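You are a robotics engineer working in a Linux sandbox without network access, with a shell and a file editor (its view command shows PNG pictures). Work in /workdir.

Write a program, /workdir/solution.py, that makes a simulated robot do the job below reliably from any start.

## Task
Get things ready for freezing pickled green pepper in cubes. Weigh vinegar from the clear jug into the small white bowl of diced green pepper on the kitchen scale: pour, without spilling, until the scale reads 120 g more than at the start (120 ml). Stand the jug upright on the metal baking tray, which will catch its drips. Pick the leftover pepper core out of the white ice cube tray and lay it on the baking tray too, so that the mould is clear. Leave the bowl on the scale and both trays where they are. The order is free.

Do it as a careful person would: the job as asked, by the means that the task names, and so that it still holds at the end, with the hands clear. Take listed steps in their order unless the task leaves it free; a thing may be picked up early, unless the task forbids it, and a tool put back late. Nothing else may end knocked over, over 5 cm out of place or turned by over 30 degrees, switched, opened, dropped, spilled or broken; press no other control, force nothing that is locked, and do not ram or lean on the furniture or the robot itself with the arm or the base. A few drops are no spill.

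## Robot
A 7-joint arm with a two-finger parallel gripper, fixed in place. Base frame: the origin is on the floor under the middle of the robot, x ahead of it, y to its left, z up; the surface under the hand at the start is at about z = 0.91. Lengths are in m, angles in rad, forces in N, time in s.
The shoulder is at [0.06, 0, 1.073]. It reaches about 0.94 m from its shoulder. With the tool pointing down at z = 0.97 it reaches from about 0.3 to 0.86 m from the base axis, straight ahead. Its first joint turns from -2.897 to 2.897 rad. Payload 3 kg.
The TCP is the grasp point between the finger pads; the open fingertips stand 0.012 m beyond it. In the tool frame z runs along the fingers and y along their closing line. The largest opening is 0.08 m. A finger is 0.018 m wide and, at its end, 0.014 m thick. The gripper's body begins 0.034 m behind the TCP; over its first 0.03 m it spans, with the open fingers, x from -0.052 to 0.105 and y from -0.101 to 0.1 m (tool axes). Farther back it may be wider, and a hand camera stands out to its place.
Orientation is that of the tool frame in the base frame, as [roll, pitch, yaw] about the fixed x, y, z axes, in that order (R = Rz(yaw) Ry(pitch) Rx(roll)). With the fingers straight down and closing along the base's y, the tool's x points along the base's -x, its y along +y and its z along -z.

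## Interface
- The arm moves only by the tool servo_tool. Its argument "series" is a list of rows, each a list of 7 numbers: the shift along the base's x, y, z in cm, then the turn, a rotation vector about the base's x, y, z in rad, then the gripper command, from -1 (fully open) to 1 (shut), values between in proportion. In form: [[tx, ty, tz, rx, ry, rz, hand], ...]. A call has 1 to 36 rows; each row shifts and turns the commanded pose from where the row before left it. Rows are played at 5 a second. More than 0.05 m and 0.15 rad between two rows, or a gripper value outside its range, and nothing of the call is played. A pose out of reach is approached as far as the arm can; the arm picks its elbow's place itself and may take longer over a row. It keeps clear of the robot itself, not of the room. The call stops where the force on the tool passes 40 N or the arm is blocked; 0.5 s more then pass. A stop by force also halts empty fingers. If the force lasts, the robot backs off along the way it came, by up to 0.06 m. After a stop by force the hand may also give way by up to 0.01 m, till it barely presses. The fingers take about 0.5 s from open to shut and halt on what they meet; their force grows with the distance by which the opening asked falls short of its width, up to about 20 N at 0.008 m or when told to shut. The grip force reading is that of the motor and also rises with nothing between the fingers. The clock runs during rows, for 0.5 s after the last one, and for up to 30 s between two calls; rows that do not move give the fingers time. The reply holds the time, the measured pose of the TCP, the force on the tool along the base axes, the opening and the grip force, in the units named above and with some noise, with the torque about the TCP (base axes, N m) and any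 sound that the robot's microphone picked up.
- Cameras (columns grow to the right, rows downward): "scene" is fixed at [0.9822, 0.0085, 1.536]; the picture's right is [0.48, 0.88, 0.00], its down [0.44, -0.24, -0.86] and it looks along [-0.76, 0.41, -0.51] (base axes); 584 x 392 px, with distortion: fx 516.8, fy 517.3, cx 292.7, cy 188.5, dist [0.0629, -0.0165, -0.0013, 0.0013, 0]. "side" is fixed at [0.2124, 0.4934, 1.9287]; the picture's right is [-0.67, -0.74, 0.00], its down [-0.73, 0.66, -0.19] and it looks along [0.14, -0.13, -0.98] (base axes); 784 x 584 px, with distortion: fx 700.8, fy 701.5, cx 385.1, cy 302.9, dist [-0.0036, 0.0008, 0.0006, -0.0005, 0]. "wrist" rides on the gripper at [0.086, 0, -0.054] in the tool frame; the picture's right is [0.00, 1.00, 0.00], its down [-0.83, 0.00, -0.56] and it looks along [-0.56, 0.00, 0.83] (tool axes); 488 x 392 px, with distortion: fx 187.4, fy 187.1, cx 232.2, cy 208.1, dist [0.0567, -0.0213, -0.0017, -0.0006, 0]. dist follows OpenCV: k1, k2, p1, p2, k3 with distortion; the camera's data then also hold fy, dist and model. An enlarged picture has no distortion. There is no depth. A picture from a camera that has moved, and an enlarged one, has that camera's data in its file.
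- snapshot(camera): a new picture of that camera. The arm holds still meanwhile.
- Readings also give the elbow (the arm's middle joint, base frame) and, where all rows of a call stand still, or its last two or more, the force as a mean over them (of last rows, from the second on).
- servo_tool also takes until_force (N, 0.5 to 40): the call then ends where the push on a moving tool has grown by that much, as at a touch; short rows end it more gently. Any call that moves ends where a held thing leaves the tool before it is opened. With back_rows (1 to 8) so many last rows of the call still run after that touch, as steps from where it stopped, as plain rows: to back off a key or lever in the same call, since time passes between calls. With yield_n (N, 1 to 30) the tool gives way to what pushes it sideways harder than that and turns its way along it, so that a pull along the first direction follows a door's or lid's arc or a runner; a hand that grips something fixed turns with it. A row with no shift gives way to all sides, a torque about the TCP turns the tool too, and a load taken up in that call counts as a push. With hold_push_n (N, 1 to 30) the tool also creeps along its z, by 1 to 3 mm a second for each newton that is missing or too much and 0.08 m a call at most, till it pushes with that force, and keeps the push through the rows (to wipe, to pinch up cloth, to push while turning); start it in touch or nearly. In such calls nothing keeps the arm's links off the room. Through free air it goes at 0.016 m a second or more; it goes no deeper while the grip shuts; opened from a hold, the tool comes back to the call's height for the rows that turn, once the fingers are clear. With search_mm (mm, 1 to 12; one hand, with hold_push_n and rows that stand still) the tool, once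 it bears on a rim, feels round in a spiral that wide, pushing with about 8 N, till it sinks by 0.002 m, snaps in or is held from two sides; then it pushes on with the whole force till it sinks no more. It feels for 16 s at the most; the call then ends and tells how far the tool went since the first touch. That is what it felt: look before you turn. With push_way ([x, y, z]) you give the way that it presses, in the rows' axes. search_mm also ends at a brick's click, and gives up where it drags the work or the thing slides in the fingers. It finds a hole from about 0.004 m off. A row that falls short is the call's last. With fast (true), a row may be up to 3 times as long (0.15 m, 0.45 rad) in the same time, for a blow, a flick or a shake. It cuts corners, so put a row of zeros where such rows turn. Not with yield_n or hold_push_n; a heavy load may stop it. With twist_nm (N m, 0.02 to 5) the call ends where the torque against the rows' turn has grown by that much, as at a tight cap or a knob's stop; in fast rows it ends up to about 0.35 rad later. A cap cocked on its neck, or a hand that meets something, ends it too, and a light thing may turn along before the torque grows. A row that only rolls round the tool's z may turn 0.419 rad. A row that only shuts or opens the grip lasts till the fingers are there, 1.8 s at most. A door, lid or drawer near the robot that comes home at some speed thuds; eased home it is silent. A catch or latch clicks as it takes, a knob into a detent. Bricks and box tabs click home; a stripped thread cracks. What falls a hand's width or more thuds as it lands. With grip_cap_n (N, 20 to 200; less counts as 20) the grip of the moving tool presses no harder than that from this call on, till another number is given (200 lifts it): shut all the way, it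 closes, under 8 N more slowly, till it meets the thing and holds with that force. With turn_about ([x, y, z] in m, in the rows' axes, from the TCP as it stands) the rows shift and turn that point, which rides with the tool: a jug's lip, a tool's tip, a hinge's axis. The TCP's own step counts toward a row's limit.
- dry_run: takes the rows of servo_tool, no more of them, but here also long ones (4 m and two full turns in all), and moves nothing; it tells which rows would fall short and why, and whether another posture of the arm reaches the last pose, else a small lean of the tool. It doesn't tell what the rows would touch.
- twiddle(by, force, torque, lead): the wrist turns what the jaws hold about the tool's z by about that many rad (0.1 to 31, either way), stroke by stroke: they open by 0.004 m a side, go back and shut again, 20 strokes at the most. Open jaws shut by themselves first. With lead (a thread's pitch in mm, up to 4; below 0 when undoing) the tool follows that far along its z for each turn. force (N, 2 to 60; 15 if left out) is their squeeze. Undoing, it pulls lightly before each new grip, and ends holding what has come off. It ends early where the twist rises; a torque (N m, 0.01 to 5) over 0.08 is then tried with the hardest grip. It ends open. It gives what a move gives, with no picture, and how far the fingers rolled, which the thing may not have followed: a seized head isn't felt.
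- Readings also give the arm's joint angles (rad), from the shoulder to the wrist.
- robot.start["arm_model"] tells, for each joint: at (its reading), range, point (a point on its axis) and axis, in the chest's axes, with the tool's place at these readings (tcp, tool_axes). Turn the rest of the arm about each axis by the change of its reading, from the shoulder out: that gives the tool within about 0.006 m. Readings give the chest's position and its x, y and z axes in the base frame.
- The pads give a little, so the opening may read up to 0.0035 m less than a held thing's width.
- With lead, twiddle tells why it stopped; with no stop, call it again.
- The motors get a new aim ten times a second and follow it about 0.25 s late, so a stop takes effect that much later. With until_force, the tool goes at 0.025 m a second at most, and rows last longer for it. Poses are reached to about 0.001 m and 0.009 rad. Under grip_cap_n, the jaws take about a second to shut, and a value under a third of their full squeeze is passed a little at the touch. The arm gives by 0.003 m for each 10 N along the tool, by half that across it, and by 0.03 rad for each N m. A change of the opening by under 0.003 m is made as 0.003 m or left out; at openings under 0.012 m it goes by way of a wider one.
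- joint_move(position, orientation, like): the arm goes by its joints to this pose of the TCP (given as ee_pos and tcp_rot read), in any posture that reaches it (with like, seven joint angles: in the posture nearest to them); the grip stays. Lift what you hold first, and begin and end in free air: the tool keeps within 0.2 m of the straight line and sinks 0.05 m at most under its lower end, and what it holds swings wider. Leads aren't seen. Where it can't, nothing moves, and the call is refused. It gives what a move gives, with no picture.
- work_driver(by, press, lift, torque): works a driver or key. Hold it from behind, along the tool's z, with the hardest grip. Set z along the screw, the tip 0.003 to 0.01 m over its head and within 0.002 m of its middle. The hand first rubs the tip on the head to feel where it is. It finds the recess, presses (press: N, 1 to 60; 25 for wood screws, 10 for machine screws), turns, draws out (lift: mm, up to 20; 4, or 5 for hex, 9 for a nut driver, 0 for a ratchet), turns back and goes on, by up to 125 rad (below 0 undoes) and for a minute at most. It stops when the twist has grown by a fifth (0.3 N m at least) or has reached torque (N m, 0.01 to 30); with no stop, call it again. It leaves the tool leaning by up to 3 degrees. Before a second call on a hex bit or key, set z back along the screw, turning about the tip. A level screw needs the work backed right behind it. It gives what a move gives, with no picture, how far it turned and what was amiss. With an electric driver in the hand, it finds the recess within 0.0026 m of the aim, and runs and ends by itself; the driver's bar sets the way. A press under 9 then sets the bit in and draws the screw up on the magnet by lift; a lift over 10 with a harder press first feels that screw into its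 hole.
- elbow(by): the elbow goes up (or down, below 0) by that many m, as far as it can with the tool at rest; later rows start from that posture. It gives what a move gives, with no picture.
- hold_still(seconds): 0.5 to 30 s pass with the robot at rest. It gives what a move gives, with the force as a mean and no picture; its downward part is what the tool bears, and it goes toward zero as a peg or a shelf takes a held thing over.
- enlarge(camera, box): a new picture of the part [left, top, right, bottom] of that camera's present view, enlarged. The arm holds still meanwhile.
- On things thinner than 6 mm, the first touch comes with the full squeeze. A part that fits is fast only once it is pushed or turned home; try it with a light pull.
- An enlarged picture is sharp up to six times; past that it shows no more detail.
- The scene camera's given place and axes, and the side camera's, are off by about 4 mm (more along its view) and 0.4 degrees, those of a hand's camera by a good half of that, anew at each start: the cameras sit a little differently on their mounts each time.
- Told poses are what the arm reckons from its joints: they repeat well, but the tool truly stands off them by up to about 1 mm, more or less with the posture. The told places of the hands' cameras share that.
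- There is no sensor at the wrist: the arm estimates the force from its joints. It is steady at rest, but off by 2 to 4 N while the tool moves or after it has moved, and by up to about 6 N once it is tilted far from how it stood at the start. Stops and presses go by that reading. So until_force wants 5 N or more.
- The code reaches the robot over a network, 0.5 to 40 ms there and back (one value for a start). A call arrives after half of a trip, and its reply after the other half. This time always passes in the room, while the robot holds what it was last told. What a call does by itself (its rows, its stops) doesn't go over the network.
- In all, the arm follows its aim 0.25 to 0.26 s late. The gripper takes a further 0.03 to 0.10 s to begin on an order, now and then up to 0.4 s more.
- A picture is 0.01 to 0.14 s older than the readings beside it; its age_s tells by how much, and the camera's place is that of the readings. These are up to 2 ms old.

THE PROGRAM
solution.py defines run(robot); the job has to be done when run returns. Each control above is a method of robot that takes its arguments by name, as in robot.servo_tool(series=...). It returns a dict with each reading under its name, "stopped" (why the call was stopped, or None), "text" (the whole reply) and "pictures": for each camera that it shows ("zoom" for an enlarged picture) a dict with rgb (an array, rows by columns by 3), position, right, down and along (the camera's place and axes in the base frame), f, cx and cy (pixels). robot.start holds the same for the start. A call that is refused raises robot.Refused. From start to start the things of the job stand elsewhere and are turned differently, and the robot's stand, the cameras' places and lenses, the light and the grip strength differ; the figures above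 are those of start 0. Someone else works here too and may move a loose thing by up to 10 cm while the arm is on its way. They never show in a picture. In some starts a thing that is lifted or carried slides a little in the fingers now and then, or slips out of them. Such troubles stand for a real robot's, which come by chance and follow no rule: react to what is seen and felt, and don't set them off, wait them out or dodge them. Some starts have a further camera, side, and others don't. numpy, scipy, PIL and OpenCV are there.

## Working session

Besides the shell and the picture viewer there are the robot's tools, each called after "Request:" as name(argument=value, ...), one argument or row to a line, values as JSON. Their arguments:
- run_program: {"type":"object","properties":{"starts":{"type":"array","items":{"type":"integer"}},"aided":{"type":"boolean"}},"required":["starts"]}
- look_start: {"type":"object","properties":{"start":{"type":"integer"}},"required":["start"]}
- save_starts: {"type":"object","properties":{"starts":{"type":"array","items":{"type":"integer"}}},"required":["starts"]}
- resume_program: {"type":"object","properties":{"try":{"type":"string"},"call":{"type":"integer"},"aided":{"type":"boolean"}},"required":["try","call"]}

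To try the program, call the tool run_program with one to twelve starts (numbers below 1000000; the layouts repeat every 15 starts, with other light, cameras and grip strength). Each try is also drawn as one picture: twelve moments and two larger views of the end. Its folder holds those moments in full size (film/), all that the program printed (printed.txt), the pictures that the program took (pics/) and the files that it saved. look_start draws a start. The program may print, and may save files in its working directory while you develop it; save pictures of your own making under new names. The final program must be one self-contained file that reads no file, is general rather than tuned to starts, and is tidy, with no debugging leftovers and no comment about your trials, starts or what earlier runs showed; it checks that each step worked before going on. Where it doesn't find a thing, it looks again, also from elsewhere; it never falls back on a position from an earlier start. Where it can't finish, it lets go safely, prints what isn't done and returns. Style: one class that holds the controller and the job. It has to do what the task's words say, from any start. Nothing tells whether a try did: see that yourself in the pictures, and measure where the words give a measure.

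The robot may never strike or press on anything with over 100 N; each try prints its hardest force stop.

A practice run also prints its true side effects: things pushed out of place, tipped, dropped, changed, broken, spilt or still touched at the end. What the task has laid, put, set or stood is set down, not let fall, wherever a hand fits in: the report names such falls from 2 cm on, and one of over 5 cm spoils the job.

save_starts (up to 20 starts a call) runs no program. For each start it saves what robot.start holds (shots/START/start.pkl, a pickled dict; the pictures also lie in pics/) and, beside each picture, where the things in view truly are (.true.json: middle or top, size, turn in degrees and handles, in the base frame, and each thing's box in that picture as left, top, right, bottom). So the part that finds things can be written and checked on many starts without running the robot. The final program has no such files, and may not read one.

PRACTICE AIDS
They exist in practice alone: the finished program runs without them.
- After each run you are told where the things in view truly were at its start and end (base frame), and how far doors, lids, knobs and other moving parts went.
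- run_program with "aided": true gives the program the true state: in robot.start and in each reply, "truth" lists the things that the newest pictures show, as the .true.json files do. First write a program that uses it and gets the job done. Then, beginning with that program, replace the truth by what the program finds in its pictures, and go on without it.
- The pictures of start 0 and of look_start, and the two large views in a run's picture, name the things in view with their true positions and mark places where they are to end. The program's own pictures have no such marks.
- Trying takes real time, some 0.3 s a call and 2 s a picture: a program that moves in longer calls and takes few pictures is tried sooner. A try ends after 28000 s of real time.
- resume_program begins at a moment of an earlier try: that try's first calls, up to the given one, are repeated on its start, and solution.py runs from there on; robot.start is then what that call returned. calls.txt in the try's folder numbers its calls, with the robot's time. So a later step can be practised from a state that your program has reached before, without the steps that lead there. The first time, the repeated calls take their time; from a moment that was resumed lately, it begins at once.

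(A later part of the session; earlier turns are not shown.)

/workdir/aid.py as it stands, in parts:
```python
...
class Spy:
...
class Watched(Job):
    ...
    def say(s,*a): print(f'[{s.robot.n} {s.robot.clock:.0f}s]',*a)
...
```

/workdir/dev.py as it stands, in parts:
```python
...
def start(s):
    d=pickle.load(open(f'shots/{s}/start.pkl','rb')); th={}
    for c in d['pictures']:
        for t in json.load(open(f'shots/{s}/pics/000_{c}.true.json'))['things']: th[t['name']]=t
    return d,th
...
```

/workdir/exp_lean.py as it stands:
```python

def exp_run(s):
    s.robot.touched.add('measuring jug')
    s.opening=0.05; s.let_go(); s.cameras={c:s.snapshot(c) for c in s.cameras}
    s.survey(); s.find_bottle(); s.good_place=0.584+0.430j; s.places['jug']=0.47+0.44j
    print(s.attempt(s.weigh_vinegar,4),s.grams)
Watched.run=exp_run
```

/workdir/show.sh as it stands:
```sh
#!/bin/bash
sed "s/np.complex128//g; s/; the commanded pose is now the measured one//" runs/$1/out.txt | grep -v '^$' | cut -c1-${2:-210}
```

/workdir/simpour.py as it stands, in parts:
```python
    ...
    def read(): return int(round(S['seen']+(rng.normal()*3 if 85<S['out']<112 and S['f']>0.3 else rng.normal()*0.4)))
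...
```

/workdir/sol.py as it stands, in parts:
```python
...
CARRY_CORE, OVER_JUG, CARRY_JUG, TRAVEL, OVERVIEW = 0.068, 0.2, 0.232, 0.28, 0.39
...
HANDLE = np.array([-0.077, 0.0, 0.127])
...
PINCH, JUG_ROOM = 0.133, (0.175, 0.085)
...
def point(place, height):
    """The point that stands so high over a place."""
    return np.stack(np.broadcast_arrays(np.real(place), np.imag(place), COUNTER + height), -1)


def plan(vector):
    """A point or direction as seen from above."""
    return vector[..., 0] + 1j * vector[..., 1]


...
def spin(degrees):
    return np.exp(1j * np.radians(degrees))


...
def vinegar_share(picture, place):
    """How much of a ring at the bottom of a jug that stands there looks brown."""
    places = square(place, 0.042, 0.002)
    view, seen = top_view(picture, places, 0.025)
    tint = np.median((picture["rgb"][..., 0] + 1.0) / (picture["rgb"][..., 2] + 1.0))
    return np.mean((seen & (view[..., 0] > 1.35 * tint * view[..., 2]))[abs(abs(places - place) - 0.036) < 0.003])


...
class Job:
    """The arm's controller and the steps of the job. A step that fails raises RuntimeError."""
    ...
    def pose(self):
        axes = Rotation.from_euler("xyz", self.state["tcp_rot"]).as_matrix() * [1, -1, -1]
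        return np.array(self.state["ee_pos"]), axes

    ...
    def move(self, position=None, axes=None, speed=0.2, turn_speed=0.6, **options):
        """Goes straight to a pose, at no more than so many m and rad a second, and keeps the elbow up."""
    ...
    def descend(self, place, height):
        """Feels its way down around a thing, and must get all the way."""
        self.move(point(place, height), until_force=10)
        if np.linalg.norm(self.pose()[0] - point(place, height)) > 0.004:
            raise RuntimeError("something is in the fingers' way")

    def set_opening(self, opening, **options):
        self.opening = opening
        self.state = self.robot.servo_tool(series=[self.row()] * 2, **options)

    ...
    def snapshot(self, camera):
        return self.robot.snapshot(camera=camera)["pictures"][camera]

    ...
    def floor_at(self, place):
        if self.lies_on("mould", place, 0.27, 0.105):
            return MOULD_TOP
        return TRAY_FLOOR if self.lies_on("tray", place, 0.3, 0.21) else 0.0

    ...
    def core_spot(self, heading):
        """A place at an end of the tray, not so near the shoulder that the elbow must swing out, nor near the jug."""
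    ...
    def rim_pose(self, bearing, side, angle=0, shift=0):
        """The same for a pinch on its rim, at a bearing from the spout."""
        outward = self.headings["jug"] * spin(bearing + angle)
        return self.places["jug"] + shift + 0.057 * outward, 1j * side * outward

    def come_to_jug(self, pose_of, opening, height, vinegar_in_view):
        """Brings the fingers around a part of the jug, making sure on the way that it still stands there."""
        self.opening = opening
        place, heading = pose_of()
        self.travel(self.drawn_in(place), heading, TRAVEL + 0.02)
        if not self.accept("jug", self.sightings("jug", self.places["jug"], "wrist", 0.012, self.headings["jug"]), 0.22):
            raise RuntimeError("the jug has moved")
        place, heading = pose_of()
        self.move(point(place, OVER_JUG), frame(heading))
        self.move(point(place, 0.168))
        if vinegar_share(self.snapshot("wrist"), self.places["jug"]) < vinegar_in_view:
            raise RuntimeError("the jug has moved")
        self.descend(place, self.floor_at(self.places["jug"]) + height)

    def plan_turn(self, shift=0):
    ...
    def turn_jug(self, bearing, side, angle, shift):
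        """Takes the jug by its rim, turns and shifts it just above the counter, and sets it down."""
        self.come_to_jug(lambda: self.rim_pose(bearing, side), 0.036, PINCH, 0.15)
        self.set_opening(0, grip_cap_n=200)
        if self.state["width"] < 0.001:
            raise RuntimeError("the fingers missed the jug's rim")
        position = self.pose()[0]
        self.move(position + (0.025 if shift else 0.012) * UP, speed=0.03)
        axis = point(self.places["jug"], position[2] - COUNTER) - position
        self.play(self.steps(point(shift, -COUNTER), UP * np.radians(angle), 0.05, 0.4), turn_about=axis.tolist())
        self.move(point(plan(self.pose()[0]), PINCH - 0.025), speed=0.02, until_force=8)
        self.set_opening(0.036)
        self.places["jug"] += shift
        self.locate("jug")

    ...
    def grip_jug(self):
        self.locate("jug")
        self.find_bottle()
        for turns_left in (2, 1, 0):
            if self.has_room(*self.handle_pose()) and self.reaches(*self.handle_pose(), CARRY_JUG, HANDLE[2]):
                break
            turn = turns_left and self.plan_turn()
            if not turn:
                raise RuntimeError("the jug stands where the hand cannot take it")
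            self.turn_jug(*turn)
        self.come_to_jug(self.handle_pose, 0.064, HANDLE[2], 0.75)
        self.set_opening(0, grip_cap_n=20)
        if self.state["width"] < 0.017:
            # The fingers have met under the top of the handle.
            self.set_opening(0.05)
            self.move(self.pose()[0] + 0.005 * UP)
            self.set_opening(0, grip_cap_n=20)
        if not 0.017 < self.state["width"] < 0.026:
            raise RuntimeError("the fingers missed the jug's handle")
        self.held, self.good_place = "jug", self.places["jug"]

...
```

Request:
resume_program(
  try="031_start18",
  call=104,
  aided=true,
)

```text
start 18: the program ran to its end; ended at 192 s after 89 calls; force stops 0; side effects: none; picture: runs/039_start18/film.png
truly, at the start (base frame, m): measuring jug middle [0.575, 0.439, 0.982], turned 137.0 degrees; small white bowl middle [0.421, 0.654, 0.961], turned 135.0 degrees; tray top [0.315, 0.318, 0.914], turned 53.0 degrees; red pepper core middle [0.147, 0.491, 0.958], turned -140.0 degrees; baking tray middle [0.315, 0.318, 0.919], turned 53.0 degrees; dish soap flip lid middle [0.732, 0.456, 1.129], turned to -0.0 degrees (shut 0.0, open 150.0); kitchen scale tare button middle [0.385, 0.54, 0.929], slid to -0.0 (shut 0.0, open 0.002); dish soap middle [0.732, 0.456, 1.016], turned -45.0 degrees
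truly, at the end (base frame, m): measuring jug middle [0.459, 0.442, 0.993], turned 177.0 degrees; small white bowl middle [0.421, 0.654, 0.961], turned 135.0 degrees; tray top [0.313, 0.317, 0.914], turned 52.0 degrees; red pepper core middle [0.365, 0.385, 0.931], turned -144.0 degrees; kitchen scale tare button middle [0.385, 0.54, 0.929], slid to -0.0 (shut 0.0, open 0.002); dish soap flip lid middle [0.732, 0.456, 1.129], turned to -0.0 degrees (shut 0.0, open 150.0); baking tray middle [0.313, 0.317, 0.919], turned 52.0 degrees; green pepper chunk middle [0.419, 0.623, 0.935], turned -94.0 degrees; green pepper chunk middle [0.446, 0.637, 0.935], turned -37.0 degrees; green pepper chunk middle [0.392, 0.641, 0.935], turned -149.0 degrees; dish soap middle [0.732, 0.456, 1.016], turned -45.0 degrees; kitchen scale middle [0.407, 0.64, 0.919], turned -45.0 degrees; green pepper chunk middle [0.448, 0.669, 0.935], turned 23.0 degrees; green pepper chunk middle [0.395, 0.67, 0.935], turned 152.0 degrees; ice cube tray middle [0.166, 0.484, 0.926], turned -135.0 degrees; top sink unit drawer middle [0.351, 0.393, 0.788], slid to 0.0 (shut 0.0, open 0.475)
truly, parts that move: dish soap flip lid turns from 0 (shut) to 150 (open) degrees: -0 at the start, -0 to -0 on the way, -0 at the end; kitchen scale tare button slides from 0 (shut) to 2 (open) mm: -0 at the start, -0 to -0 on the way, -0 at the end; top sink unit drawer slides from 0 (shut) to 475 (open) mm: 0 at the start, 0 to 0 on the way, 0 at the end
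[32 145s] TROUBLE RuntimeError('the jug has moved') come_to_jug ['weigh_vinegar', 'f', 'straighten_jug', 'f', 'turn_jug', 'come_to_jug']
[49 160s] TROUBLE RuntimeError('the jug has moved') come_to_jug ['weigh_vinegar', 'f', 'straighten_jug', 'f', 'turn_jug', 'come_to_jug']
[65 173s] TROUBLE RuntimeError('the jug has moved') come_to_jug ['weigh_vinegar', 'f', 'straighten_jug', 'f', 'turn_jug', 'come_to_jug']
[83 189s] TROUBLE RuntimeError('the jug has moved') come_to_jug ['weigh_vinegar', 'f', 'straighten_jug', 'f', 'turn_jug', 'come_to_jug']
```

```bash
cd /workdir && ./show.sh 039_start18 200 | grep -vE "^[0-9.]+:[0-9]+|settle|pour_portion" | tail -n +19
```

```text
[21 137s]  match jug 0.12 [(0.36, 14, 1), (0.35, 13, 1), (0.16, 84, -86)]
[23 139s]  match jug 0.12 [(0.44, 16, -3), (0.44, 16, -3), (0.44, 16, -3)]
[25 139s] turn_jug p [0.5692, 0.4402, 1.1898] w 0.0801 g 0.0 F [-0.1, 2.0, -0.9]
[29 143s]  match jug 0.012 [(0.26, 11, 1)]
[32 145s] TROUBLE RuntimeError('the jug has moved') come_to_jug ['weigh_vinegar', 'f', 'straighten_jug', 'f', 'turn_jug', 'come_to_jug']
[32 145s] let_go p [0.4418, 0.4076, 1.0787] w 0.035 g 0.0 F [-1.1, -0.9, -1.8]
[35 148s] straighten_jug p [0.442, 0.4071, 1.191] w 0.0451 g 0.1 F [-2.3, -0.4, 1.1]
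[38 152s]  match jug 0.12 [(0.35, 13, -5), (0.29, 13, 8), (0.23, 115, 92)]
[40 153s]  match jug 0.12 [(0.4, 15, 1), (0.37, 14, -2), (0.17, 79, 3)]
[42 155s]  match jug 0.12 [(0.41, 15, -2), (0.41, 15, -3), (0.41, 15, -3)]
[44 155s] turn_jug p [0.5736, 0.4456, 1.1893] w 0.0801 g 0.0 F [-2.8, 1.3, -1.4]
[46 158s]  match jug 0.012 [(0.27, 11, 1)]
[49 160s] TROUBLE RuntimeError('the jug has moved') come_to_jug ['weigh_vinegar', 'f', 'straighten_jug', 'f', 'turn_jug', 'come_to_jug']
[49 160s] let_go p [0.4414, 0.408, 1.0782] w 0.0358 g 0.1 F [-0.3, -0.7, -1.2]
[52 163s] straighten_jug p [0.4418, 0.4072, 1.189] w 0.0448 g 0.1 F [-0.5, 0.9, -1.4]
[54 165s]  match jug 0.12 [(0.34, 13, -5), (0.29, 13, 9), (0.21, 114, 90)]
[56 167s]  match jug 0.12 [(0.38, 13, -2), (0.38, 13, -2), (0.16, 124, 16)]
[58 168s]  match jug 0.12 [(0.41, 15, -3), (0.41, 15, -3), (0.41, 15, -3)]
[60 168s] turn_jug p [0.573, 0.4463, 1.1897] w 0.0798 g 0.1 F [-0.9, 1.5, -0.1]
[62 172s]  match jug 0.012 [(0.27, 11, 1)]
[65 173s] TROUBLE RuntimeError('the jug has moved') come_to_jug ['weigh_vinegar', 'f', 'straighten_jug', 'f', 'turn_jug', 'come_to_jug']
[65 173s] let_go p [0.4411, 0.4084, 1.0775] w 0.0378 g 0.1 F [-1.0, -0.8, 0.1]
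[68 177s] straighten_jug p [0.4407, 0.4079, 1.1895] w 0.0448 g 0.0 F [-0.4, -2.2, -2.1]
[70 179s]  match jug 0.12 [(0.32, 14, -5), (0.3, 22, -2), (0.24, 115, 92)]
[73 182s]  match jug 0.12 [(0.38, 14, 0), (0.27, 14, 118), (0.16, 34, -29)]
[75 183s]  match jug 0.12 [(0.4, 15, -3), (0.4, 15, -3), (0.4, 15, -3)]
[77 183s] turn_jug p [0.5734, 0.4459, 1.1905] w 0.0798 g 0.0 F [-1.5, 1.4, -1.9]
[80 187s]  match jug 0.012 [(0.26, 11, 1)]
[83 189s] TROUBLE RuntimeError('the jug has moved') come_to_jug ['weigh_vinegar', 'f', 'straighten_jug', 'f', 'turn_jug', 'come_to_jug']
[83 189s] let_go p [0.4423, 0.4083, 1.0779] w 0.0378 g 0.0 F [-0.5, 0.1, -0.1]
the jug has moved None
cpu 14.796535161000001 clock 191.8 calls 86 qmin [0.26, -0.35, 0.33, 1.16, -0.27, 1.1, -2.19] qmax [0.6, 0.49, 0.62, 2.02, 0.19, 1.66, 1.65]
```

```bash
cd /workdir && python3 - <<'EOF'
s=open('sol.py').read()
def rep(a,b):
    global s
    assert s.count(a)==1,(s.count(a),a)
    s=s.replace(a,b)
rep('''    def come_to_jug(self, pose_of, opening, height, vinegar_in_view):
        """Brings the fingers around a part of the jug, making sure on the way that it still stands there."""''','''    def come_to_jug(self, pose_of, opening):
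        """Brings the fingers to just above a part of the jug, making sure on the way that it still stands there."""''')
rep('''        self.move(point(place, 0.168))
        if vinegar_share(self.snapshot("wrist"), self.places["jug"]) < vinegar_in_view:
            raise RuntimeError("the jug has moved")
        self.descend(place, self.floor_at(self.places["jug"]) + height)
''','''        self.move(point(place, 0.172))
        return place
''')
rep('''        self.come_to_jug(lambda: self.rim_pose(bearing, side), 0.036, PINCH, 0.15)
''','''        self.descend(self.come_to_jug(lambda: self.rim_pose(bearing, side), 0.036), PINCH)
''')
rep('''        self.come_to_jug(self.handle_pose, 0.064, HANDLE[2], 0.75)
''','''        place = self.come_to_jug(self.handle_pose, 0.064)
        if vinegar_share(self.snapshot("wrist"), self.places["jug"]) < 0.75:
            raise RuntimeError("the jug has moved")
        self.descend(place, self.floor_at(self.places["jug"]) + HANDLE[2])
''')
open('sol.py','w').write(s)
EOF
cat sol.py aid.py exp_lean.py > solution.py
```

```text
(no output)
```

Request:
resume_program(
  try="031_start18",
  call=104,
  aided=true,
)

```text
start 18: the program ran to its end; ended at 266 s after 172 calls; force stops 0; side effects: none; picture: runs/040_start18/film.png
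truly, at the start (base frame, m): measuring jug middle [0.575, 0.439, 0.982], turned 137.0 degrees; small white bowl middle [0.421, 0.654, 0.961], turned 135.0 degrees; tray top [0.315, 0.318, 0.914], turned 53.0 degrees; red pepper core middle [0.147, 0.491, 0.958], turned -140.0 degrees; baking tray middle [0.315, 0.318, 0.919], turned 53.0 degrees; dish soap flip lid middle [0.732, 0.456, 1.129], turned to -0.0 degrees (shut 0.0, open 150.0); kitchen scale tare button middle [0.385, 0.54, 0.929], slid to -0.0 (shut 0.0, open 0.002); dish soap middle [0.732, 0.456, 1.016], turned -45.0 degrees
truly, at the end (base frame, m): measuring jug middle [0.284, 0.26, 0.986], turned -47.0 degrees; small white bowl middle [0.421, 0.654, 0.961], turned 135.0 degrees; tray top [0.313, 0.317, 0.914], turned 52.0 degrees; red pepper core middle [0.365, 0.385, 0.931], turned -144.0 degrees; baking tray middle [0.313, 0.317, 0.919], turned 52.0 degrees; ice cube tray middle [0.166, 0.484, 0.926], turned -135.0 degrees; kitchen scale tare button middle [0.385, 0.54, 0.929], slid to -0.0 (shut 0.0, open 0.002); top sink unit drawer middle [0.351, 0.393, 0.788], slid to 0.0 (shut 0.0, open 0.475); green pepper chunk middle [0.403, 0.64, 0.935], turned -102.0 degrees; green pepper chunk middle [0.385, 0.653, 0.935], turned -141.0 degrees; kitchen scale middle [0.407, 0.64, 0.919], turned -45.0 degrees; green pepper chunk middle [0.428, 0.648, 0.935], turned 11.0 degrees; dish soap flip lid middle [0.732, 0.456, 1.129], turned to -0.0 degrees (shut 0.0, open 150.0)
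truly, parts that move: dish soap flip lid turns from 0 (shut) to 150 (open) degrees: -0 at the start, -0 to -0 on the way, -0 at the end; kitchen scale tare button slides from 0 (shut) to 2 (open) mm: -0 at the start, -0 to -0 on the way, -0 at the end; top sink unit drawer slides from 0 (shut) to 475 (open) mm: 0 at the start, 0 to 0 on the way, 0 at the end; second sink unit drawer slides from 0 (shut) to 475 (open) mm: 0 at the start, 0 to 0 on the way, 0 at the end
  ELBOW servo_tool 157 [0.073, -0.805, 0.506, 2.519, 0.869, 1.593, 1.147] [0.2412, 0.3054, 1.1487]
  ELBOW elbow 158 [0.607, -0.691, 0.122, 2.557, 0.642, 1.356, 1.36] [0.2415, 0.3053, 1.1484]
```

```bash
cd /workdir && ./show.sh 040_start18 200 | grep -vE "^[0-9.]+:[0-9]+|settle|pour_portion" | tail -n +19
```

```text
[20 136s]  match jug 0.12 [(0.37, 14, -2), (0.36, 14, -2), (0.17, 79, 8)]
[23 138s]  match jug 0.12 [(0.44, 15, -3), (0.44, 15, -3), (0.44, 15, -3)]
[25 138s] turn_jug p [0.5684, 0.4403, 1.1896] w 0.0801 g 0.1 F [0.6, 0.0, -0.7]
[28 142s]  match jug 0.012 [(0.28, 11, 1)]
[30 144s]  share 0.57 true local (-28.5-35.5j)
  !! 35 156.1 stopped in row 13: the force on the tool changed by as much as was asked; the co [] [0.5481, 0.3822, 1.0287] [-2.8, -0.5, -2.1] [0.251, 0.276, 0.449, 1.85, -0.133, 1.04, 1.482]
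[40 162s]  match jug 0.12 [(0.59, 1, 0), (0.58, 1, 0), (0.25, 176, 141)]
[42 165s]  match scale 0.12 [(0.65, 1, 0), (0.64, 1, 0), (0.31, 38, 179)]
[46 167s] grip_jug p [0.3352, 0.5688, 1.1906] w 0.0801 g 0.0 F [-1.3, -0.6, -1.2]
[48 169s]  match jug 0.12 [(0.58, 2, 0), (0.58, 2, 0), (0.24, 174, 81)]
[51 169s]  bottle (0.083-0.355j)
[54 175s]  match jug 0.012 [(0.7, 3, -1)]
[57 177s]  share 1.0 true local (-80.4-0.4j)
[59 182s] lift_jug p [0.5018, 0.4234, 1.0371] w 0.0221 g 19.2 F [0.5, 0.9, -0.1]
[66 199s]  hold True exp 67.0 got [65.0, -4.3, -3.6, 2.5] true [64.8, -5.0, -6.6, 0.1] slide 5.5 8.3 w 0.0221
[68 201s]  hold True exp 71.0 got [71.5, -5.8, -4.0, 2.5] true [70.9, -5.8, -6.9, 0.0] slide 6.7 9.0 w 0.0221
[69 202s] come_to_bowl p [0.5087, 0.3948, 1.1421] w 0.0221 g 27.9 F [-3.2, 1.5, -3.9]
[70 202s]  match bowl 0.12 [(0.79, 6, 0), (0.2, 38, 0), (0.16, 60, 0)]
[73 207s]  hold True exp 71.5 got [71.9, -4.6, -4.0, 2.1] true [70.8, -6.9, -6.6, -0.6] slide 6.0 9.4 w 0.0221
[74 207s]  match bowl 0.12 [(0.62, 3, 0), (0.12, 137, 0), (0.11, 47, 0)]
[151 239s] stand_jug p [0.4688, 0.5646, 1.1659] w 0.0221 g 28.3 F [-1.7, 1.8, -3.1]
[155 244s]  match tray 0.12 [(0.7, 2, 0), (0.7, 2, 0), (0.7, 2, 0)]
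[156 244s]  core ((9+5j), 9) ([0.365, 0.385, 0.931], -144.0, 1) True
  ELBOW servo_tool 157 [0.073, -0.805, 0.506, 2.519, 0.869, 1.593, 1.147] [0.2412, 0.3054, 1.1487]
  ELBOW elbow 158 [0.607, -0.691, 0.122, 2.557, 0.642, 1.356, 1.36] [0.2415, 0.3053, 1.1484]
[160 251s]  hold True exp 71.5 got [71.1, -5.8, -4.4, 2.1] true [71.4, -5.9, -7.6, -0.0] slide 7.0 9.6 w 0.0221
[165 262s] jug_is_on_tray p [0.3532, 0.1854, 1.1893] w 0.0599 g 0.0 F [-2.6, 1.5, -1.2]
[168 266s]  match jug 0.12 [(0.43, 0, 0), (0.43, 0, -1), (0.21, 119, -31)]
[169 266s]  match tray 0.12 [(0.79, 0, 1), (0.79, 0, 0), (0.24, 87, 0)]
None 190
cpu 18.215829261 clock 266.0 calls 169 qmin [-0.19, -0.8, -0.1, 1.19, -0.33, 1.02, -2.2] qmax [0.75, 0.47, 0.99, 2.66, 0.87, 1.65, 1.88]
```

```bash
cd /workdir && cat > exp_inject.py <<'EOF'

import random
def once(s,key):
    d=s.__dict__.setdefault('done',set())
    if key in d or key not in s.plan_: return False
    d.add(key); print(); s.say('INJECT ALARM',key); return True
def off(lo=0.05,hi=0.1): return random.uniform(lo,hi)*spin(random.uniform(0,360))
class Inj(Watched):
    def __init__(s,r):
        Watched.__init__(s,r); random.seed(int(1e4*abs(r.start['ee_pos'][1]))); s.plan_=PLANS[random.randrange(len(PLANS))]
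    def come_to_jug(s,pose_of,opening):
        if once(s,'jug1'): s.places['jug']+=off()
        p=Job.come_to_jug(s,pose_of,opening)
        if once(s,'jug2'):
            d=off(0.03,0.06); s.places['jug']+=d; p+=d; s.move(point(p,0.172))
        return p
    def locate_core(s):
        p,a=Job.locate_core(s)
        if once(s,'core1'): p+=off(); s.places['core']=p
        return p,a
    def descend(s,place,height):
        if height<0.1 and once(s,'core2'):
            place+=off(0.03,0.08); s.places['core']=place; s.move(point(place,height+0.04))
            Job.descend(s,place,height); s.set_opening(0.014); s.move(point(place,CARRY_CORE)); raise RuntimeError('injected')
        Watched.descend(s,place,height)
    def lay_core(s):
        if once(s,'drop'):
            spot=s.core_spot(plan(s.pose()[1][:,0])); here=plan(s.pose()[0])
            s.move(point(here+random.uniform(0.0,0.6)*(spot-here),CARRY_CORE),speed=0.12); o=s.opening; s.set_opening(0.05); s.opening=o
        if once(s,'tray1'): s.places['tray']+=off(0.07,0.1)
        Job.lay_core(s)
    def weigh_vinegar(s):
        if once(s,'scale1'): d=off(); s.places['scale']+=d; s.places['bowl']+=d
        Job.weigh_vinegar(s)
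    def lift_jug(s):
        if once(s,'scale2'): d=off(0.05,0.09); s.places['scale']+=d; s.places['bowl']+=d
        Watched.lift_jug(s)
    def stand_jug(s):
        if once(s,'tray2'): s.places['tray']+=off(0.07,0.1)
        Watched.stand_jug(s)
Watched_=Watched
def run(robot):
    import io,contextlib
    buf=io.StringIO()
    with contextlib.redirect_stdout(buf):
        j=Inj(Spy(robot))
        try: j.run()
        except Exception: print(traceback.format_exc())
    open('out.txt','w').write(buf.getvalue())
    print('\n'.join(l[:200] for l in buf.getvalue().split('\n') if any(k in l for k in('TROUBLE','Error','Not done','Nothing','reads','MOVED','ELBOW','ALARM'))))
    pickle.dump(j.log,open('log.pkl','wb'))
PLANS=[('jug1','core1','drop','scale1','tray2'),('jug2','core2','drop','tray1','scale2')]
EOF
cat sol.py aid.py exp_inject.py > solution.py
```

```text
(no output)
```

Request:
run_program(
  starts=[29,30,31,32,33,34],
  aided=true,
)

```text
start 29: the program ran to its end; ended at 257 s after 290 calls; force stops 0; side effects: red pepper core was let fall 5 cm into its place; picture: runs/041_start29/film.png
truly, at the start (base frame, m): measuring jug middle [0.277, 0.71, 0.982], turned 80.0 degrees; small white bowl middle [0.09, 0.778, 0.961], turned -180.0 degrees; tray top [0.3, 0.458, 0.914], turned -180.0 degrees; red pepper core middle [0.012, 0.469, 0.958], turned -95.0 degrees; baking tray middle [0.3, 0.458, 0.919], turned -180.0 degrees
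truly, at the end (base frame, m): measuring jug middle [0.371, 0.454, 0.986], turned -20.0 degrees; small white bowl middle [0.09, 0.778, 0.961], turned -180.0 degrees; tray top [0.3, 0.458, 0.914], turned -180.0 degrees; red pepper core middle [0.128, 0.437, 0.927], turned -104.0 degrees; baking tray middle [0.3, 0.458, 0.919], turned -180.0 degrees; kitchen scale tare button middle [0.145, 0.672, 0.929], slid to -0.0 (shut 0.0, open 0.002); dish soap flip lid middle [0.45, 0.858, 1.129], turned to -0.0 degrees (shut 0.0, open 150.0); ice cube tray middle [0.032, 0.476, 0.926], turned -90.0 degrees
truly, parts that move: kitchen scale tare button slides from 0 (shut) to 2 (open) mm: -0 at the start, -0 to -0 on the way, -0 at the end; freezer door turns from 0 (shut) to 112 (open) degrees: 0 at the start, 0 to 0 on the way, 0 at the end; top sink unit drawer slides from 0 (shut) to 475 (open) mm: 0 at the start, 0 to 0 on the way, 0 at the end; second sink unit drawer slides from 0 (shut) to 475 (open) mm: 0 at the start, 0 to 0 on the way, 0 at the end; dish soap flip lid turns from 0 (shut) to 150 (open) degrees: -0 at the start, -0 to -0 on the way, -0 at the end
[14 20s] INJECT ALARM core2
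[16 23s] TROUBLE RuntimeError("something is in the fingers' way") descend ['clear_mould', 'f', 'pick_core', 'descend', 'descend']
[36 42s] TROUBLE RuntimeError('the core did not come up') pick_core ['clear_mould', 'f', 'pick_core']
[53 58s] TROUBLE RuntimeError('the core did not come up') pick_core ['clear_mould', 'f', 'pick_core']
[71 76s] INJECT ALARM drop
[73 79s] INJECT ALARM tray1
[75 80s] TROUBLE RuntimeError('the core slipped out') lay_core ['clear_mould', 'lay_core', 'lay_core']
[88 91s] TROUBLE RuntimeError("something is in the fingers' way") descend ['clear_mould', 'f', 'pick_core', 'descend', 'descend', 'descend']
[102 104s] TROUBLE RuntimeError("something is in the fingers' way") descend ['clear_mould', 'f', 'pick_core', 'descend', 'descend', 'descend']
Not done: the core is not laid on the baking tray (something is in the fingers' way).
  ELBOW servo_tool 120 [0.717, 0.543, 0.759, 1.079, -0.365, 1.646, -2.482] [0.305, 0.6337, 1.2103]
  ELBOW servo_tool 121 [0.721, 0.548, 0.756, 1.073, -0.367, 1.646, -2.471] [0.3066, 0.6344, 1.21]
  ELBOW elbow 122 [0.902, 0.483, 0.447, 1.08, -0.202, 1.62, -2.546] [0.3069, 0.6343, 1.2104]
[125 123s] INJECT ALARM jug2
[128 128s] TROUBLE RuntimeError("the fingers missed the jug's rim") turn_jug ['weigh_vinegar', 'weigh_vinegar', 'f', 'grip_jug', 'f', 'turn_jug']
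[169 175s] INJECT ALARM scale2
The scale reads 120 g more than at the start.

start 30: the program ran to its end; ended at 288 s after 287 calls; force stops 0; side effects: red pepper core was let fall 3 cm into its place; picture: runs/041_start30/film.png
truly, at the start (base frame, m): measuring jug middle [0.576, 0.4, 0.982], turned -140.0 degrees; small white bowl middle [0.422, 0.653, 0.961], turned 135.0 degrees; tray top [0.315, 0.27, 0.914], turned 39.0 degrees; red pepper core middle [0.148, 0.489, 0.958], turned -140.0 degrees; baking tray middle [0.315, 0.27, 0.919], turned 39.0 degrees; dish soap flip lid middle [0.733, 0.454, 1.129], turned to -0.0 degrees (shut 0.0, open 150.0)
truly, at the end (base frame, m): measuring jug middle [0.275, 0.228, 0.986], turned -47.0 degrees; small white bowl middle [0.422, 0.653, 0.961], turned 135.0 degrees; tray top [0.315, 0.27, 0.914], turned 39.0 degrees; red pepper core middle [0.209, 0.408, 0.927], turned -149.0 degrees; baking tray middle [0.315, 0.27, 0.919], turned 39.0 degrees; ice cube tray middle [0.17, 0.483, 0.926], turned -135.0 degrees; kitchen scale tare button middle [0.386, 0.539, 0.929], slid to -0.0 (shut 0.0, open 0.002); green pepper chunk middle [0.413, 0.625, 0.935], turned -97.0 degrees; green pepper chunk middle [0.398, 0.647, 0.935], turned -148.0 degrees; kitchen scale middle [0.408, 0.639, 0.919], turned -45.0 degrees; green pepper chunk middle [0.433, 0.645, 0.935], turned -48.0 degrees; green pepper chunk middle [0.444, 0.666, 0.935], turned 17.0 degrees; green pepper chunk middle [0.419, 0.678, 0.935], turned 159.0 degrees
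truly, parts that move: dish soap flip lid turns from 0 (shut) to 150 (open) degrees: -0 at the start, -0 to -0 on the way, -0 at the end; kitchen scale tare button slides from 0 (shut) to 2 (open) mm: -0 at the start, -0 to -0 on the way, -0 at the end; freezer door turns from 0 (shut) to 112 (open) degrees: 0 at the start, 0 to 0 on the way, 0 at the end; tap spout turns from 0 (shut) to 60 (open) degrees: 0 at the start, 0 to 0 on the way, 0 at the end
[11 16s] INJECT ALARM core1
[15 19s] TROUBLE RuntimeError('the core has moved') pick_core ['clear_mould', 'f', 'pick_core']
[36 38s] INJECT ALARM drop
[40 43s] TROUBLE RuntimeError('the core slipped out') lay_core ['clear_mould', 'lay_core', 'lay_core']
[54 56s] TROUBLE RuntimeError("something is in the fingers' way") descend ['clear_mould', 'f', 'pick_core', 'descend', 'descend', 'descend']
[65 65s] TROUBLE RuntimeError("something is in the fingers' way") descend ['clear_mould', 'f', 'pick_core', 'descend', 'descend', 'descend']
[76 75s] TROUBLE RuntimeError("something is in the fingers' way") descend ['clear_mould', 'f', 'pick_core', 'descend', 'descend', 'descend']
[87 84s] TROUBLE RuntimeError("something is in the fingers' way") descend ['clear_mould', 'f', 'pick_core', 'descend', 'descend', 'descend']
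Not done: the core is not laid on the baking tray (something is in the fingers' way).
[90 88s] INJECT ALARM scale1
[103 95s] INJECT ALARM jug1
[105 102s] TROUBLE RuntimeError('the jug has moved') come_to_jug ['weigh_vinegar', 'weigh_vinegar', 'f', 'grip_jug', 'come_to_jug', 'come_to_jug']
[142 154s] TROUBLE RuntimeError('the jug does not hang as it should') lift_jug ['weigh_vinegar', 'weigh_vinegar', 'lift_jug', 'f', 'lift_jug']
[142 154s] INJECT ALARM tray2
  ELBOW servo_tool 149 [0.066, -0.845, 0.435, 2.709, 0.976, 1.567, 1.061] [0.2401, 0.2733, 1.1044]
  ELBOW elbow 150 [0.351, -0.78, 0.22, 2.731, 0.86, 1.405, 1.164] [0.2406, 0.2731, 1.1038]
  ELBOW servo_tool 183 [0.218, -0.857, 0.454, 2.73, 0.358, 1.239, 1.307] [0.2921, 0.2081, 1.0761]
  ELBOW elbow 184 [0.478, -0.792, 0.223, 2.74, 0.175, 1.189, 1.475] [0.2925, 0.2079, 1.0766]
The scale reads 119 g more than at the start.

start 31: the program ran to its end; ended at 203 s after 223 calls; force stops 1, the hardest at 40 N; side effects: none; picture: runs/041_start31/film.png
truly, at the start (base frame, m): measuring jug middle [0.552, 0.332, 0.982], turned -43.0 degrees; small white bowl middle [0.421, 0.577, 0.961], turned 135.0 degrees; tray top [0.356, 0.222, 0.914], turned -32.0 degrees; red pepper core middle [0.147, 0.414, 0.958], turned -140.0 degrees; dish soap flip lid middle [0.732, 0.379, 1.129], turned to -0.0 degrees (shut 0.0, open 150.0); baking tray middle [0.356, 0.222, 0.919], turned -32.0 degrees; dish soap middle [0.733, 0.379, 1.016], turned -45.0 degrees; kitchen scale tare button middle [0.385, 0.463, 0.929], slid to -0.0 (shut 0.0, open 0.002)
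truly, at the end (base frame, m): measuring jug middle [0.424, 0.174, 0.986], turned -52.0 degrees; small white bowl middle [0.421, 0.577, 0.961], turned 135.0 degrees; tray top [0.352, 0.225, 0.914], turned -32.0 degrees; red pepper core middle [0.217, 0.326, 0.928], turned -129.0 degrees; baking tray middle [0.352, 0.225, 0.919], turned -32.0 degrees; dish soap flip lid middle [0.732, 0.379, 1.129], turned to -0.0 degrees (shut 0.0, open 150.0); kitchen scale tare button middle [0.385, 0.463, 0.929], slid to -0.0 (shut 0.0, open 0.002); dish soap middle [0.733, 0.379, 1.016], turned -45.0 degrees; ice cube tray middle [0.164, 0.412, 0.926], turned -135.0 degrees; green pepper chunk middle [0.417, 0.537, 0.935], turned 156.0 degrees
truly, parts that move: dish soap flip lid turns from 0 (shut) to 150 (open) degrees: -0 at the start, -0 to -0 on the way, -0 at the end; kitchen scale tare button slides from 0 (shut) to 2 (open) mm: -0 at the start, -0 to -0 on the way, -0 at the end; freezer door turns from 0 (shut) to 112 (open) degrees: 0 at the start, 0 to 0 on the way, 0 at the end; top sink unit drawer slides from 0 (shut) to 475 (open) mm: 0 at the start, 0 to 0 on the way, 0 at the end; tap spout turns from 0 (shut) to 60 (open) degrees: 0 at the start, 0 to 0 on the way, 0 at the end
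[11 16s] INJECT ALARM core1
  ELBOW servo_tool 13 [0.81, -0.579, 0.602, 2.218, 0.323, 1.426, 0.703] [0.0565, 0.4149, 1.189]
  ELBOW elbow 14 [1.248, -0.478, 0.269, 2.231, 0.133, 1.375, 0.883] [0.0562, 0.4151, 1.1889]
[15 21s] TROUBLE RuntimeError('stopped in row 2: the force on the tool passed its limit at 40 N (the readings are from after the stop); the commanded pose is now the measured one') play ['clear_mould'
[36 40s] INJECT ALARM drop
[40 44s] TROUBLE RuntimeError('the core slipped out') lay_core ['clear_mould', 'lay_core', 'lay_core']
[54 58s] TROUBLE RuntimeError("something is in the fingers' way") descend ['clear_mould', 'f', 'pick_core', 'descend', 'descend', 'descend']
[65 67s] TROUBLE RuntimeError("something is in the fingers' way") descend ['clear_mould', 'f', 'pick_core', 'descend', 'descend', 'descend']
  MOVED ice cube tray 76 [0.168, 0.407, 0.926] [0.17, 0.406, 0.949]
[76 78s] TROUBLE RuntimeError("something is in the fingers' way") descend ['clear_mould', 'f', 'pick_core', 'descend', 'descend', 'descend']
  MOVED ice cube tray 78 [0.17, 0.406, 0.949] [0.166, 0.41, 0.926]
[91 92s] TROUBLE RuntimeError('the core did not come up') pick_core ['clear_mould', 'f', 'pick_core']
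Not done: the core is not laid on the baking tray (the core did not come up).
[94 96s] INJECT ALARM scale1
[108 104s] INJECT ALARM jug1
[111 110s] TROUBLE RuntimeError('the jug has moved') come_to_jug ['weigh_vinegar', 'weigh_vinegar', 'f', 'grip_jug', 'come_to_jug', 'come_to_jug']
[206 179s] INJECT ALARM tray2
The scale reads 119 g more than at the start.

start 32: the program ran to its end; ended at 218 s after 261 calls; force stops 0; side effects: red pepper core was let fall 5 cm into its place; picture: runs/041_start32/film.png
truly, at the start (base frame, m): measuring jug middle [0.57, 0.424, 0.982], turned -5.0 degrees; small white bowl middle [0.45, 0.676, 0.961], turned 135.0 degrees; tray top [0.414, 0.218, 0.916], turned -59.0 degrees; red pepper core middle [0.176, 0.513, 0.958], turned -140.0 degrees; ice cube tray middle [0.195, 0.506, 0.926], turned -135.0 degrees; baking tray middle [0.414, 0.218, 0.921], turned -59.0 degrees; kitchen scale tare button middle [0.414, 0.562, 0.929], slid to -0.0 (shut 0.0, open 0.002)
truly, at the end (base frame, m): measuring jug middle [0.458, 0.161, 0.989], turned -48.0 degrees; small white bowl middle [0.45, 0.676, 0.961], turned 135.0 degrees; tray top [0.414, 0.218, 0.916], turned -59.0 degrees; red pepper core middle [0.219, 0.4, 0.927], turned -134.0 degrees; baking tray middle [0.414, 0.218, 0.921], turned -59.0 degrees; dish soap flip lid middle [0.76, 0.477, 1.129], turned to -0.0 degrees (shut 0.0, open 150.0)
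truly, parts that move: kitchen scale tare button slides from 0 (shut) to 2 (open) mm: -0 at the start, -0 to -0 on the way, -0 at the end; dish soap flip lid turns from 0 (shut) to 150 (open) degrees: -0 at the start, -0 to -0 on the way, -0 at the end; tap spout turns from 0 (shut) to 60 (open) degrees: 0 at the start, 0 to 0 on the way, 0 at the end
[14 18s] INJECT ALARM core2
[16 20s] TROUBLE RuntimeError("something is in the fingers' way") descend ['clear_mould', 'f', 'pick_core', 'descend', 'descend']
[35 39s] INJECT ALARM drop
[37 42s] INJECT ALARM tray1
[39 45s] TROUBLE RuntimeError('the core slipped out') lay_core ['clear_mould', 'lay_core', 'lay_core']
[54 60s] TROUBLE RuntimeError("something is in the fingers' way") descend ['clear_mould', 'f', 'pick_core', 'descend', 'descend', 'descend']
[65 72s] TROUBLE RuntimeError("something is in the fingers' way") descend ['clear_mould', 'f', 'pick_core', 'descend', 'descend', 'descend']
[76 81s] TROUBLE RuntimeError("something is in the fingers' way") descend ['clear_mould', 'f', 'pick_core', 'descend', 'descend', 'descend']
[87 91s] TROUBLE RuntimeError("something is in the fingers' way") descend ['clear_mould', 'f', 'pick_core', 'descend', 'descend', 'descend']
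Not done: the core is not laid on the baking tray (something is in the fingers' way).
[106 107s] INJECT ALARM jug2
[108 108s] TROUBLE RuntimeError('the jug has moved') grip_jug ['weigh_vinegar', 'weigh_vinegar', 'f', 'grip_jug']
[130 129s] INJECT ALARM scale2
The scale reads 119 g more than at the start.

start 33: the program ran to its end; ended at 309 s after 313 calls; force stops 0; side effects: spilled 6 ml or g; ice tray was pushed out of place; something was spilt; picture: runs/041_start33/film.png
truly, at the start (base frame, m): measuring jug middle [0.575, 0.439, 0.982], turned 137.0 degrees; small white bowl middle [0.421, 0.654, 0.961], turned 135.0 degrees; tray top [0.315, 0.318, 0.914], turned 53.0 degrees; red pepper core middle [0.147, 0.491, 0.958], turned -140.0 degrees; baking tray middle [0.315, 0.318, 0.919], turned 53.0 degrees; dish soap flip lid middle [0.732, 0.456, 1.129], turned to -0.0 degrees (shut 0.0, open 150.0)
truly, at the end (base frame, m): measuring jug middle [0.371, 0.358, 0.986], turned -44.0 degrees; small white bowl middle [0.421, 0.654, 0.961], turned 135.0 degrees; tray top [0.316, 0.318, 0.914], turned 53.0 degrees; red pepper core middle [0.218, 0.397, 0.943], turned -29.0 degrees; baking tray middle [0.316, 0.318, 0.919], turned 53.0 degrees; kitchen scale tare button middle [0.385, 0.54, 0.929], slid to -0.0 (shut 0.0, open 0.002); ice cube tray middle [0.197, 0.413, 0.926], turned -127.0 degrees; green pepper chunk middle [0.407, 0.636, 0.935], turned -102.0 degrees; kitchen scale middle [0.407, 0.64, 0.919], turned -45.0 degrees; dish soap flip lid middle [0.732, 0.456, 1.129], turned to -0.0 degrees (shut 0.0, open 150.0); green pepper chunk middle [0.389, 0.669, 0.935], turned -142.0 degrees; green pepper chunk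 middle [0.441, 0.659, 0.935], turned 12.0 degrees; top sink unit drawer middle [0.351, 0.393, 0.788], slid to 0.0 (shut 0.0, open 0.475); green pepper chunk middle [0.417, 0.684, 0.935], turned 159.0 degrees; dish soap middle [0.732, 0.456, 1.016], turned -45.0 degrees
truly, parts that move: dish soap flip lid turns from 0 (shut) to 150 (open) degrees: -0 at the start, -0 to -0 on the way, -0 at the end; kitchen scale tare button slides from 0 (shut) to 2 (open) mm: -0 at the start, -0 to -0 on the way, -0 at the end; top sink unit drawer slides from 0 (shut) to 475 (open) mm: 0 at the start, 0 to 0 on the way, 0 at the end; freezer door turns from 0 (shut) to 112 (open) degrees: 0 at the start, 0 to 0 on the way, 0 at the end; second sink unit drawer slides from 0 (shut) to 475 (open) mm: 0 at the start, 0 to 0 on the way, 0 at the end
[19 23s] INJECT ALARM core2
[23 28s] TROUBLE RuntimeError('injected') descend ['clear_mould', 'f', 'pick_core', 'descend']
[44 47s] INJECT ALARM drop
[46 49s] INJECT ALARM tray1
  MOVED ice cube tray 47 [0.166, 0.484, 0.926] [0.196, 0.412, 0.926]
[48 53s] TROUBLE RuntimeError('the core slipped out') lay_core ['clear_mould', 'lay_core', 'lay_core']
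[62 67s] TROUBLE RuntimeError("something is in the fingers' way") descend ['clear_mould', 'f', 'pick_core', 'descend', 'descend', 'descend']
[73 80s] TROUBLE RuntimeError("something is in the fingers' way") descend ['clear_mould', 'f', 'pick_core', 'descend', 'descend', 'descend']
[84 93s] TROUBLE RuntimeError("something is in the fingers' way") descend ['clear_mould', 'f', 'pick_core', 'descend', 'descend', 'descend']
[97 107s] TROUBLE RuntimeError("something is in the fingers' way") descend ['clear_mould', 'f', 'pick_core', 'descend', 'descend', 'descend']
Not done: the core is not laid on the baking tray (something is in the fingers' way).
[119 127s] INJECT ALARM jug2
[122 131s] TROUBLE RuntimeError("the fingers missed the jug's rim") turn_jug ['weigh_vinegar', 'weigh_vinegar', 'f', 'grip_jug', 'f', 'turn_jug']
[146 156s] INJECT ALARM scale2
[161 182s] TROUBLE RuntimeError('the jug is sliding out of the fingers') check_hold ['weigh_vinegar', 'weigh_vinegar', 'pour', 'f', 'come_to_bowl', 'check_hold']
The scale reads 120 g more than at the start.

start 34: the program ran to its end; ended at 273 s after 295 calls; force stops 0; side effects: red pepper core was let fall 4 cm into its place; picture: runs/041_start34/film.png
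truly, at the start (base frame, m): measuring jug middle [0.606, 0.324, 0.982], turned -81.0 degrees; small white bowl middle [0.429, 0.584, 0.961], turned 135.0 degrees; tray top [0.363, 0.153, 0.914], turned -44.0 degrees; red pepper core middle [0.154, 0.421, 0.958], turned -140.0 degrees; baking tray middle [0.363, 0.153, 0.919], turned -44.0 degrees; dish soap flip lid middle [0.739, 0.386, 1.129], turned to -0.0 degrees (shut 0.0, open 150.0)
truly, at the end (base frame, m): measuring jug middle [0.41, 0.102, 0.986], turned -52.0 degrees; small white bowl middle [0.429, 0.584, 0.961], turned 135.0 degrees; tray top [0.364, 0.153, 0.914], turned -44.0 degrees; red pepper core middle [0.236, 0.297, 0.927], turned -107.0 degrees; baking tray middle [0.364, 0.153, 0.919], turned -44.0 degrees; dish soap flip lid middle [0.739, 0.386, 1.129], turned to -0.0 degrees (shut 0.0, open 150.0); kitchen scale tare button middle [0.392, 0.47, 0.929], slid to -0.0 (shut 0.0, open 0.002); dish soap middle [0.74, 0.386, 1.016], turned -45.0 degrees
truly, parts that move: dish soap flip lid turns from 0 (shut) to 150 (open) degrees: -0 at the start, -0 to -0 on the way, -0 at the end; kitchen scale tare button slides from 0 (shut) to 2 (open) mm: -0 at the start, -0 to -0 on the way, -0 at the end; top sink unit drawer slides from 0 (shut) to 475 (open) mm: 0 at the start, 0 to 0 on the way, 0 at the end; tap spout turns from 0 (shut) to 60 (open) degrees: 0 at the start, 0 to 0 on the way, 0 at the end
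[15 21s] INJECT ALARM core2
[19 26s] TROUBLE RuntimeError('injected') descend ['clear_mould', 'f', 'pick_core', 'descend']
[39 45s] INJECT ALARM drop
[41 48s] INJECT ALARM tray1
[43 52s] TROUBLE RuntimeError('the core slipped out') lay_core ['clear_mould', 'lay_core', 'lay_core']
[59 68s] TROUBLE RuntimeError("something is in the fingers' way") descend ['clear_mould', 'f', 'pick_core', 'descend', 'descend', 'descend']
[72 81s] TROUBLE RuntimeError("something is in the fingers' way") descend ['clear_mould', 'f', 'pick_core', 'descend', 'descend', 'descend']
[85 94s] TROUBLE RuntimeError("something is in the fingers' way") descend ['clear_mould', 'f', 'pick_core', 'descend', 'descend', 'descend']
[98 107s] TROUBLE RuntimeError("something is in the fingers' way") descend ['clear_mould', 'f', 'pick_core', 'descend', 'descend', 'descend']
Not done: the core is not laid on the baking tray (something is in the fingers' way).
[128 131s] INJECT ALARM jug2
[131 135s] TROUBLE RuntimeError("the fingers missed the jug's rim") turn_jug ['weigh_vinegar', 'weigh_vinegar', 'f', 'grip_jug', 'f', 'turn_jug']
[172 183s] INJECT ALARM scale2
The scale reads 120 g more than at the start.
```

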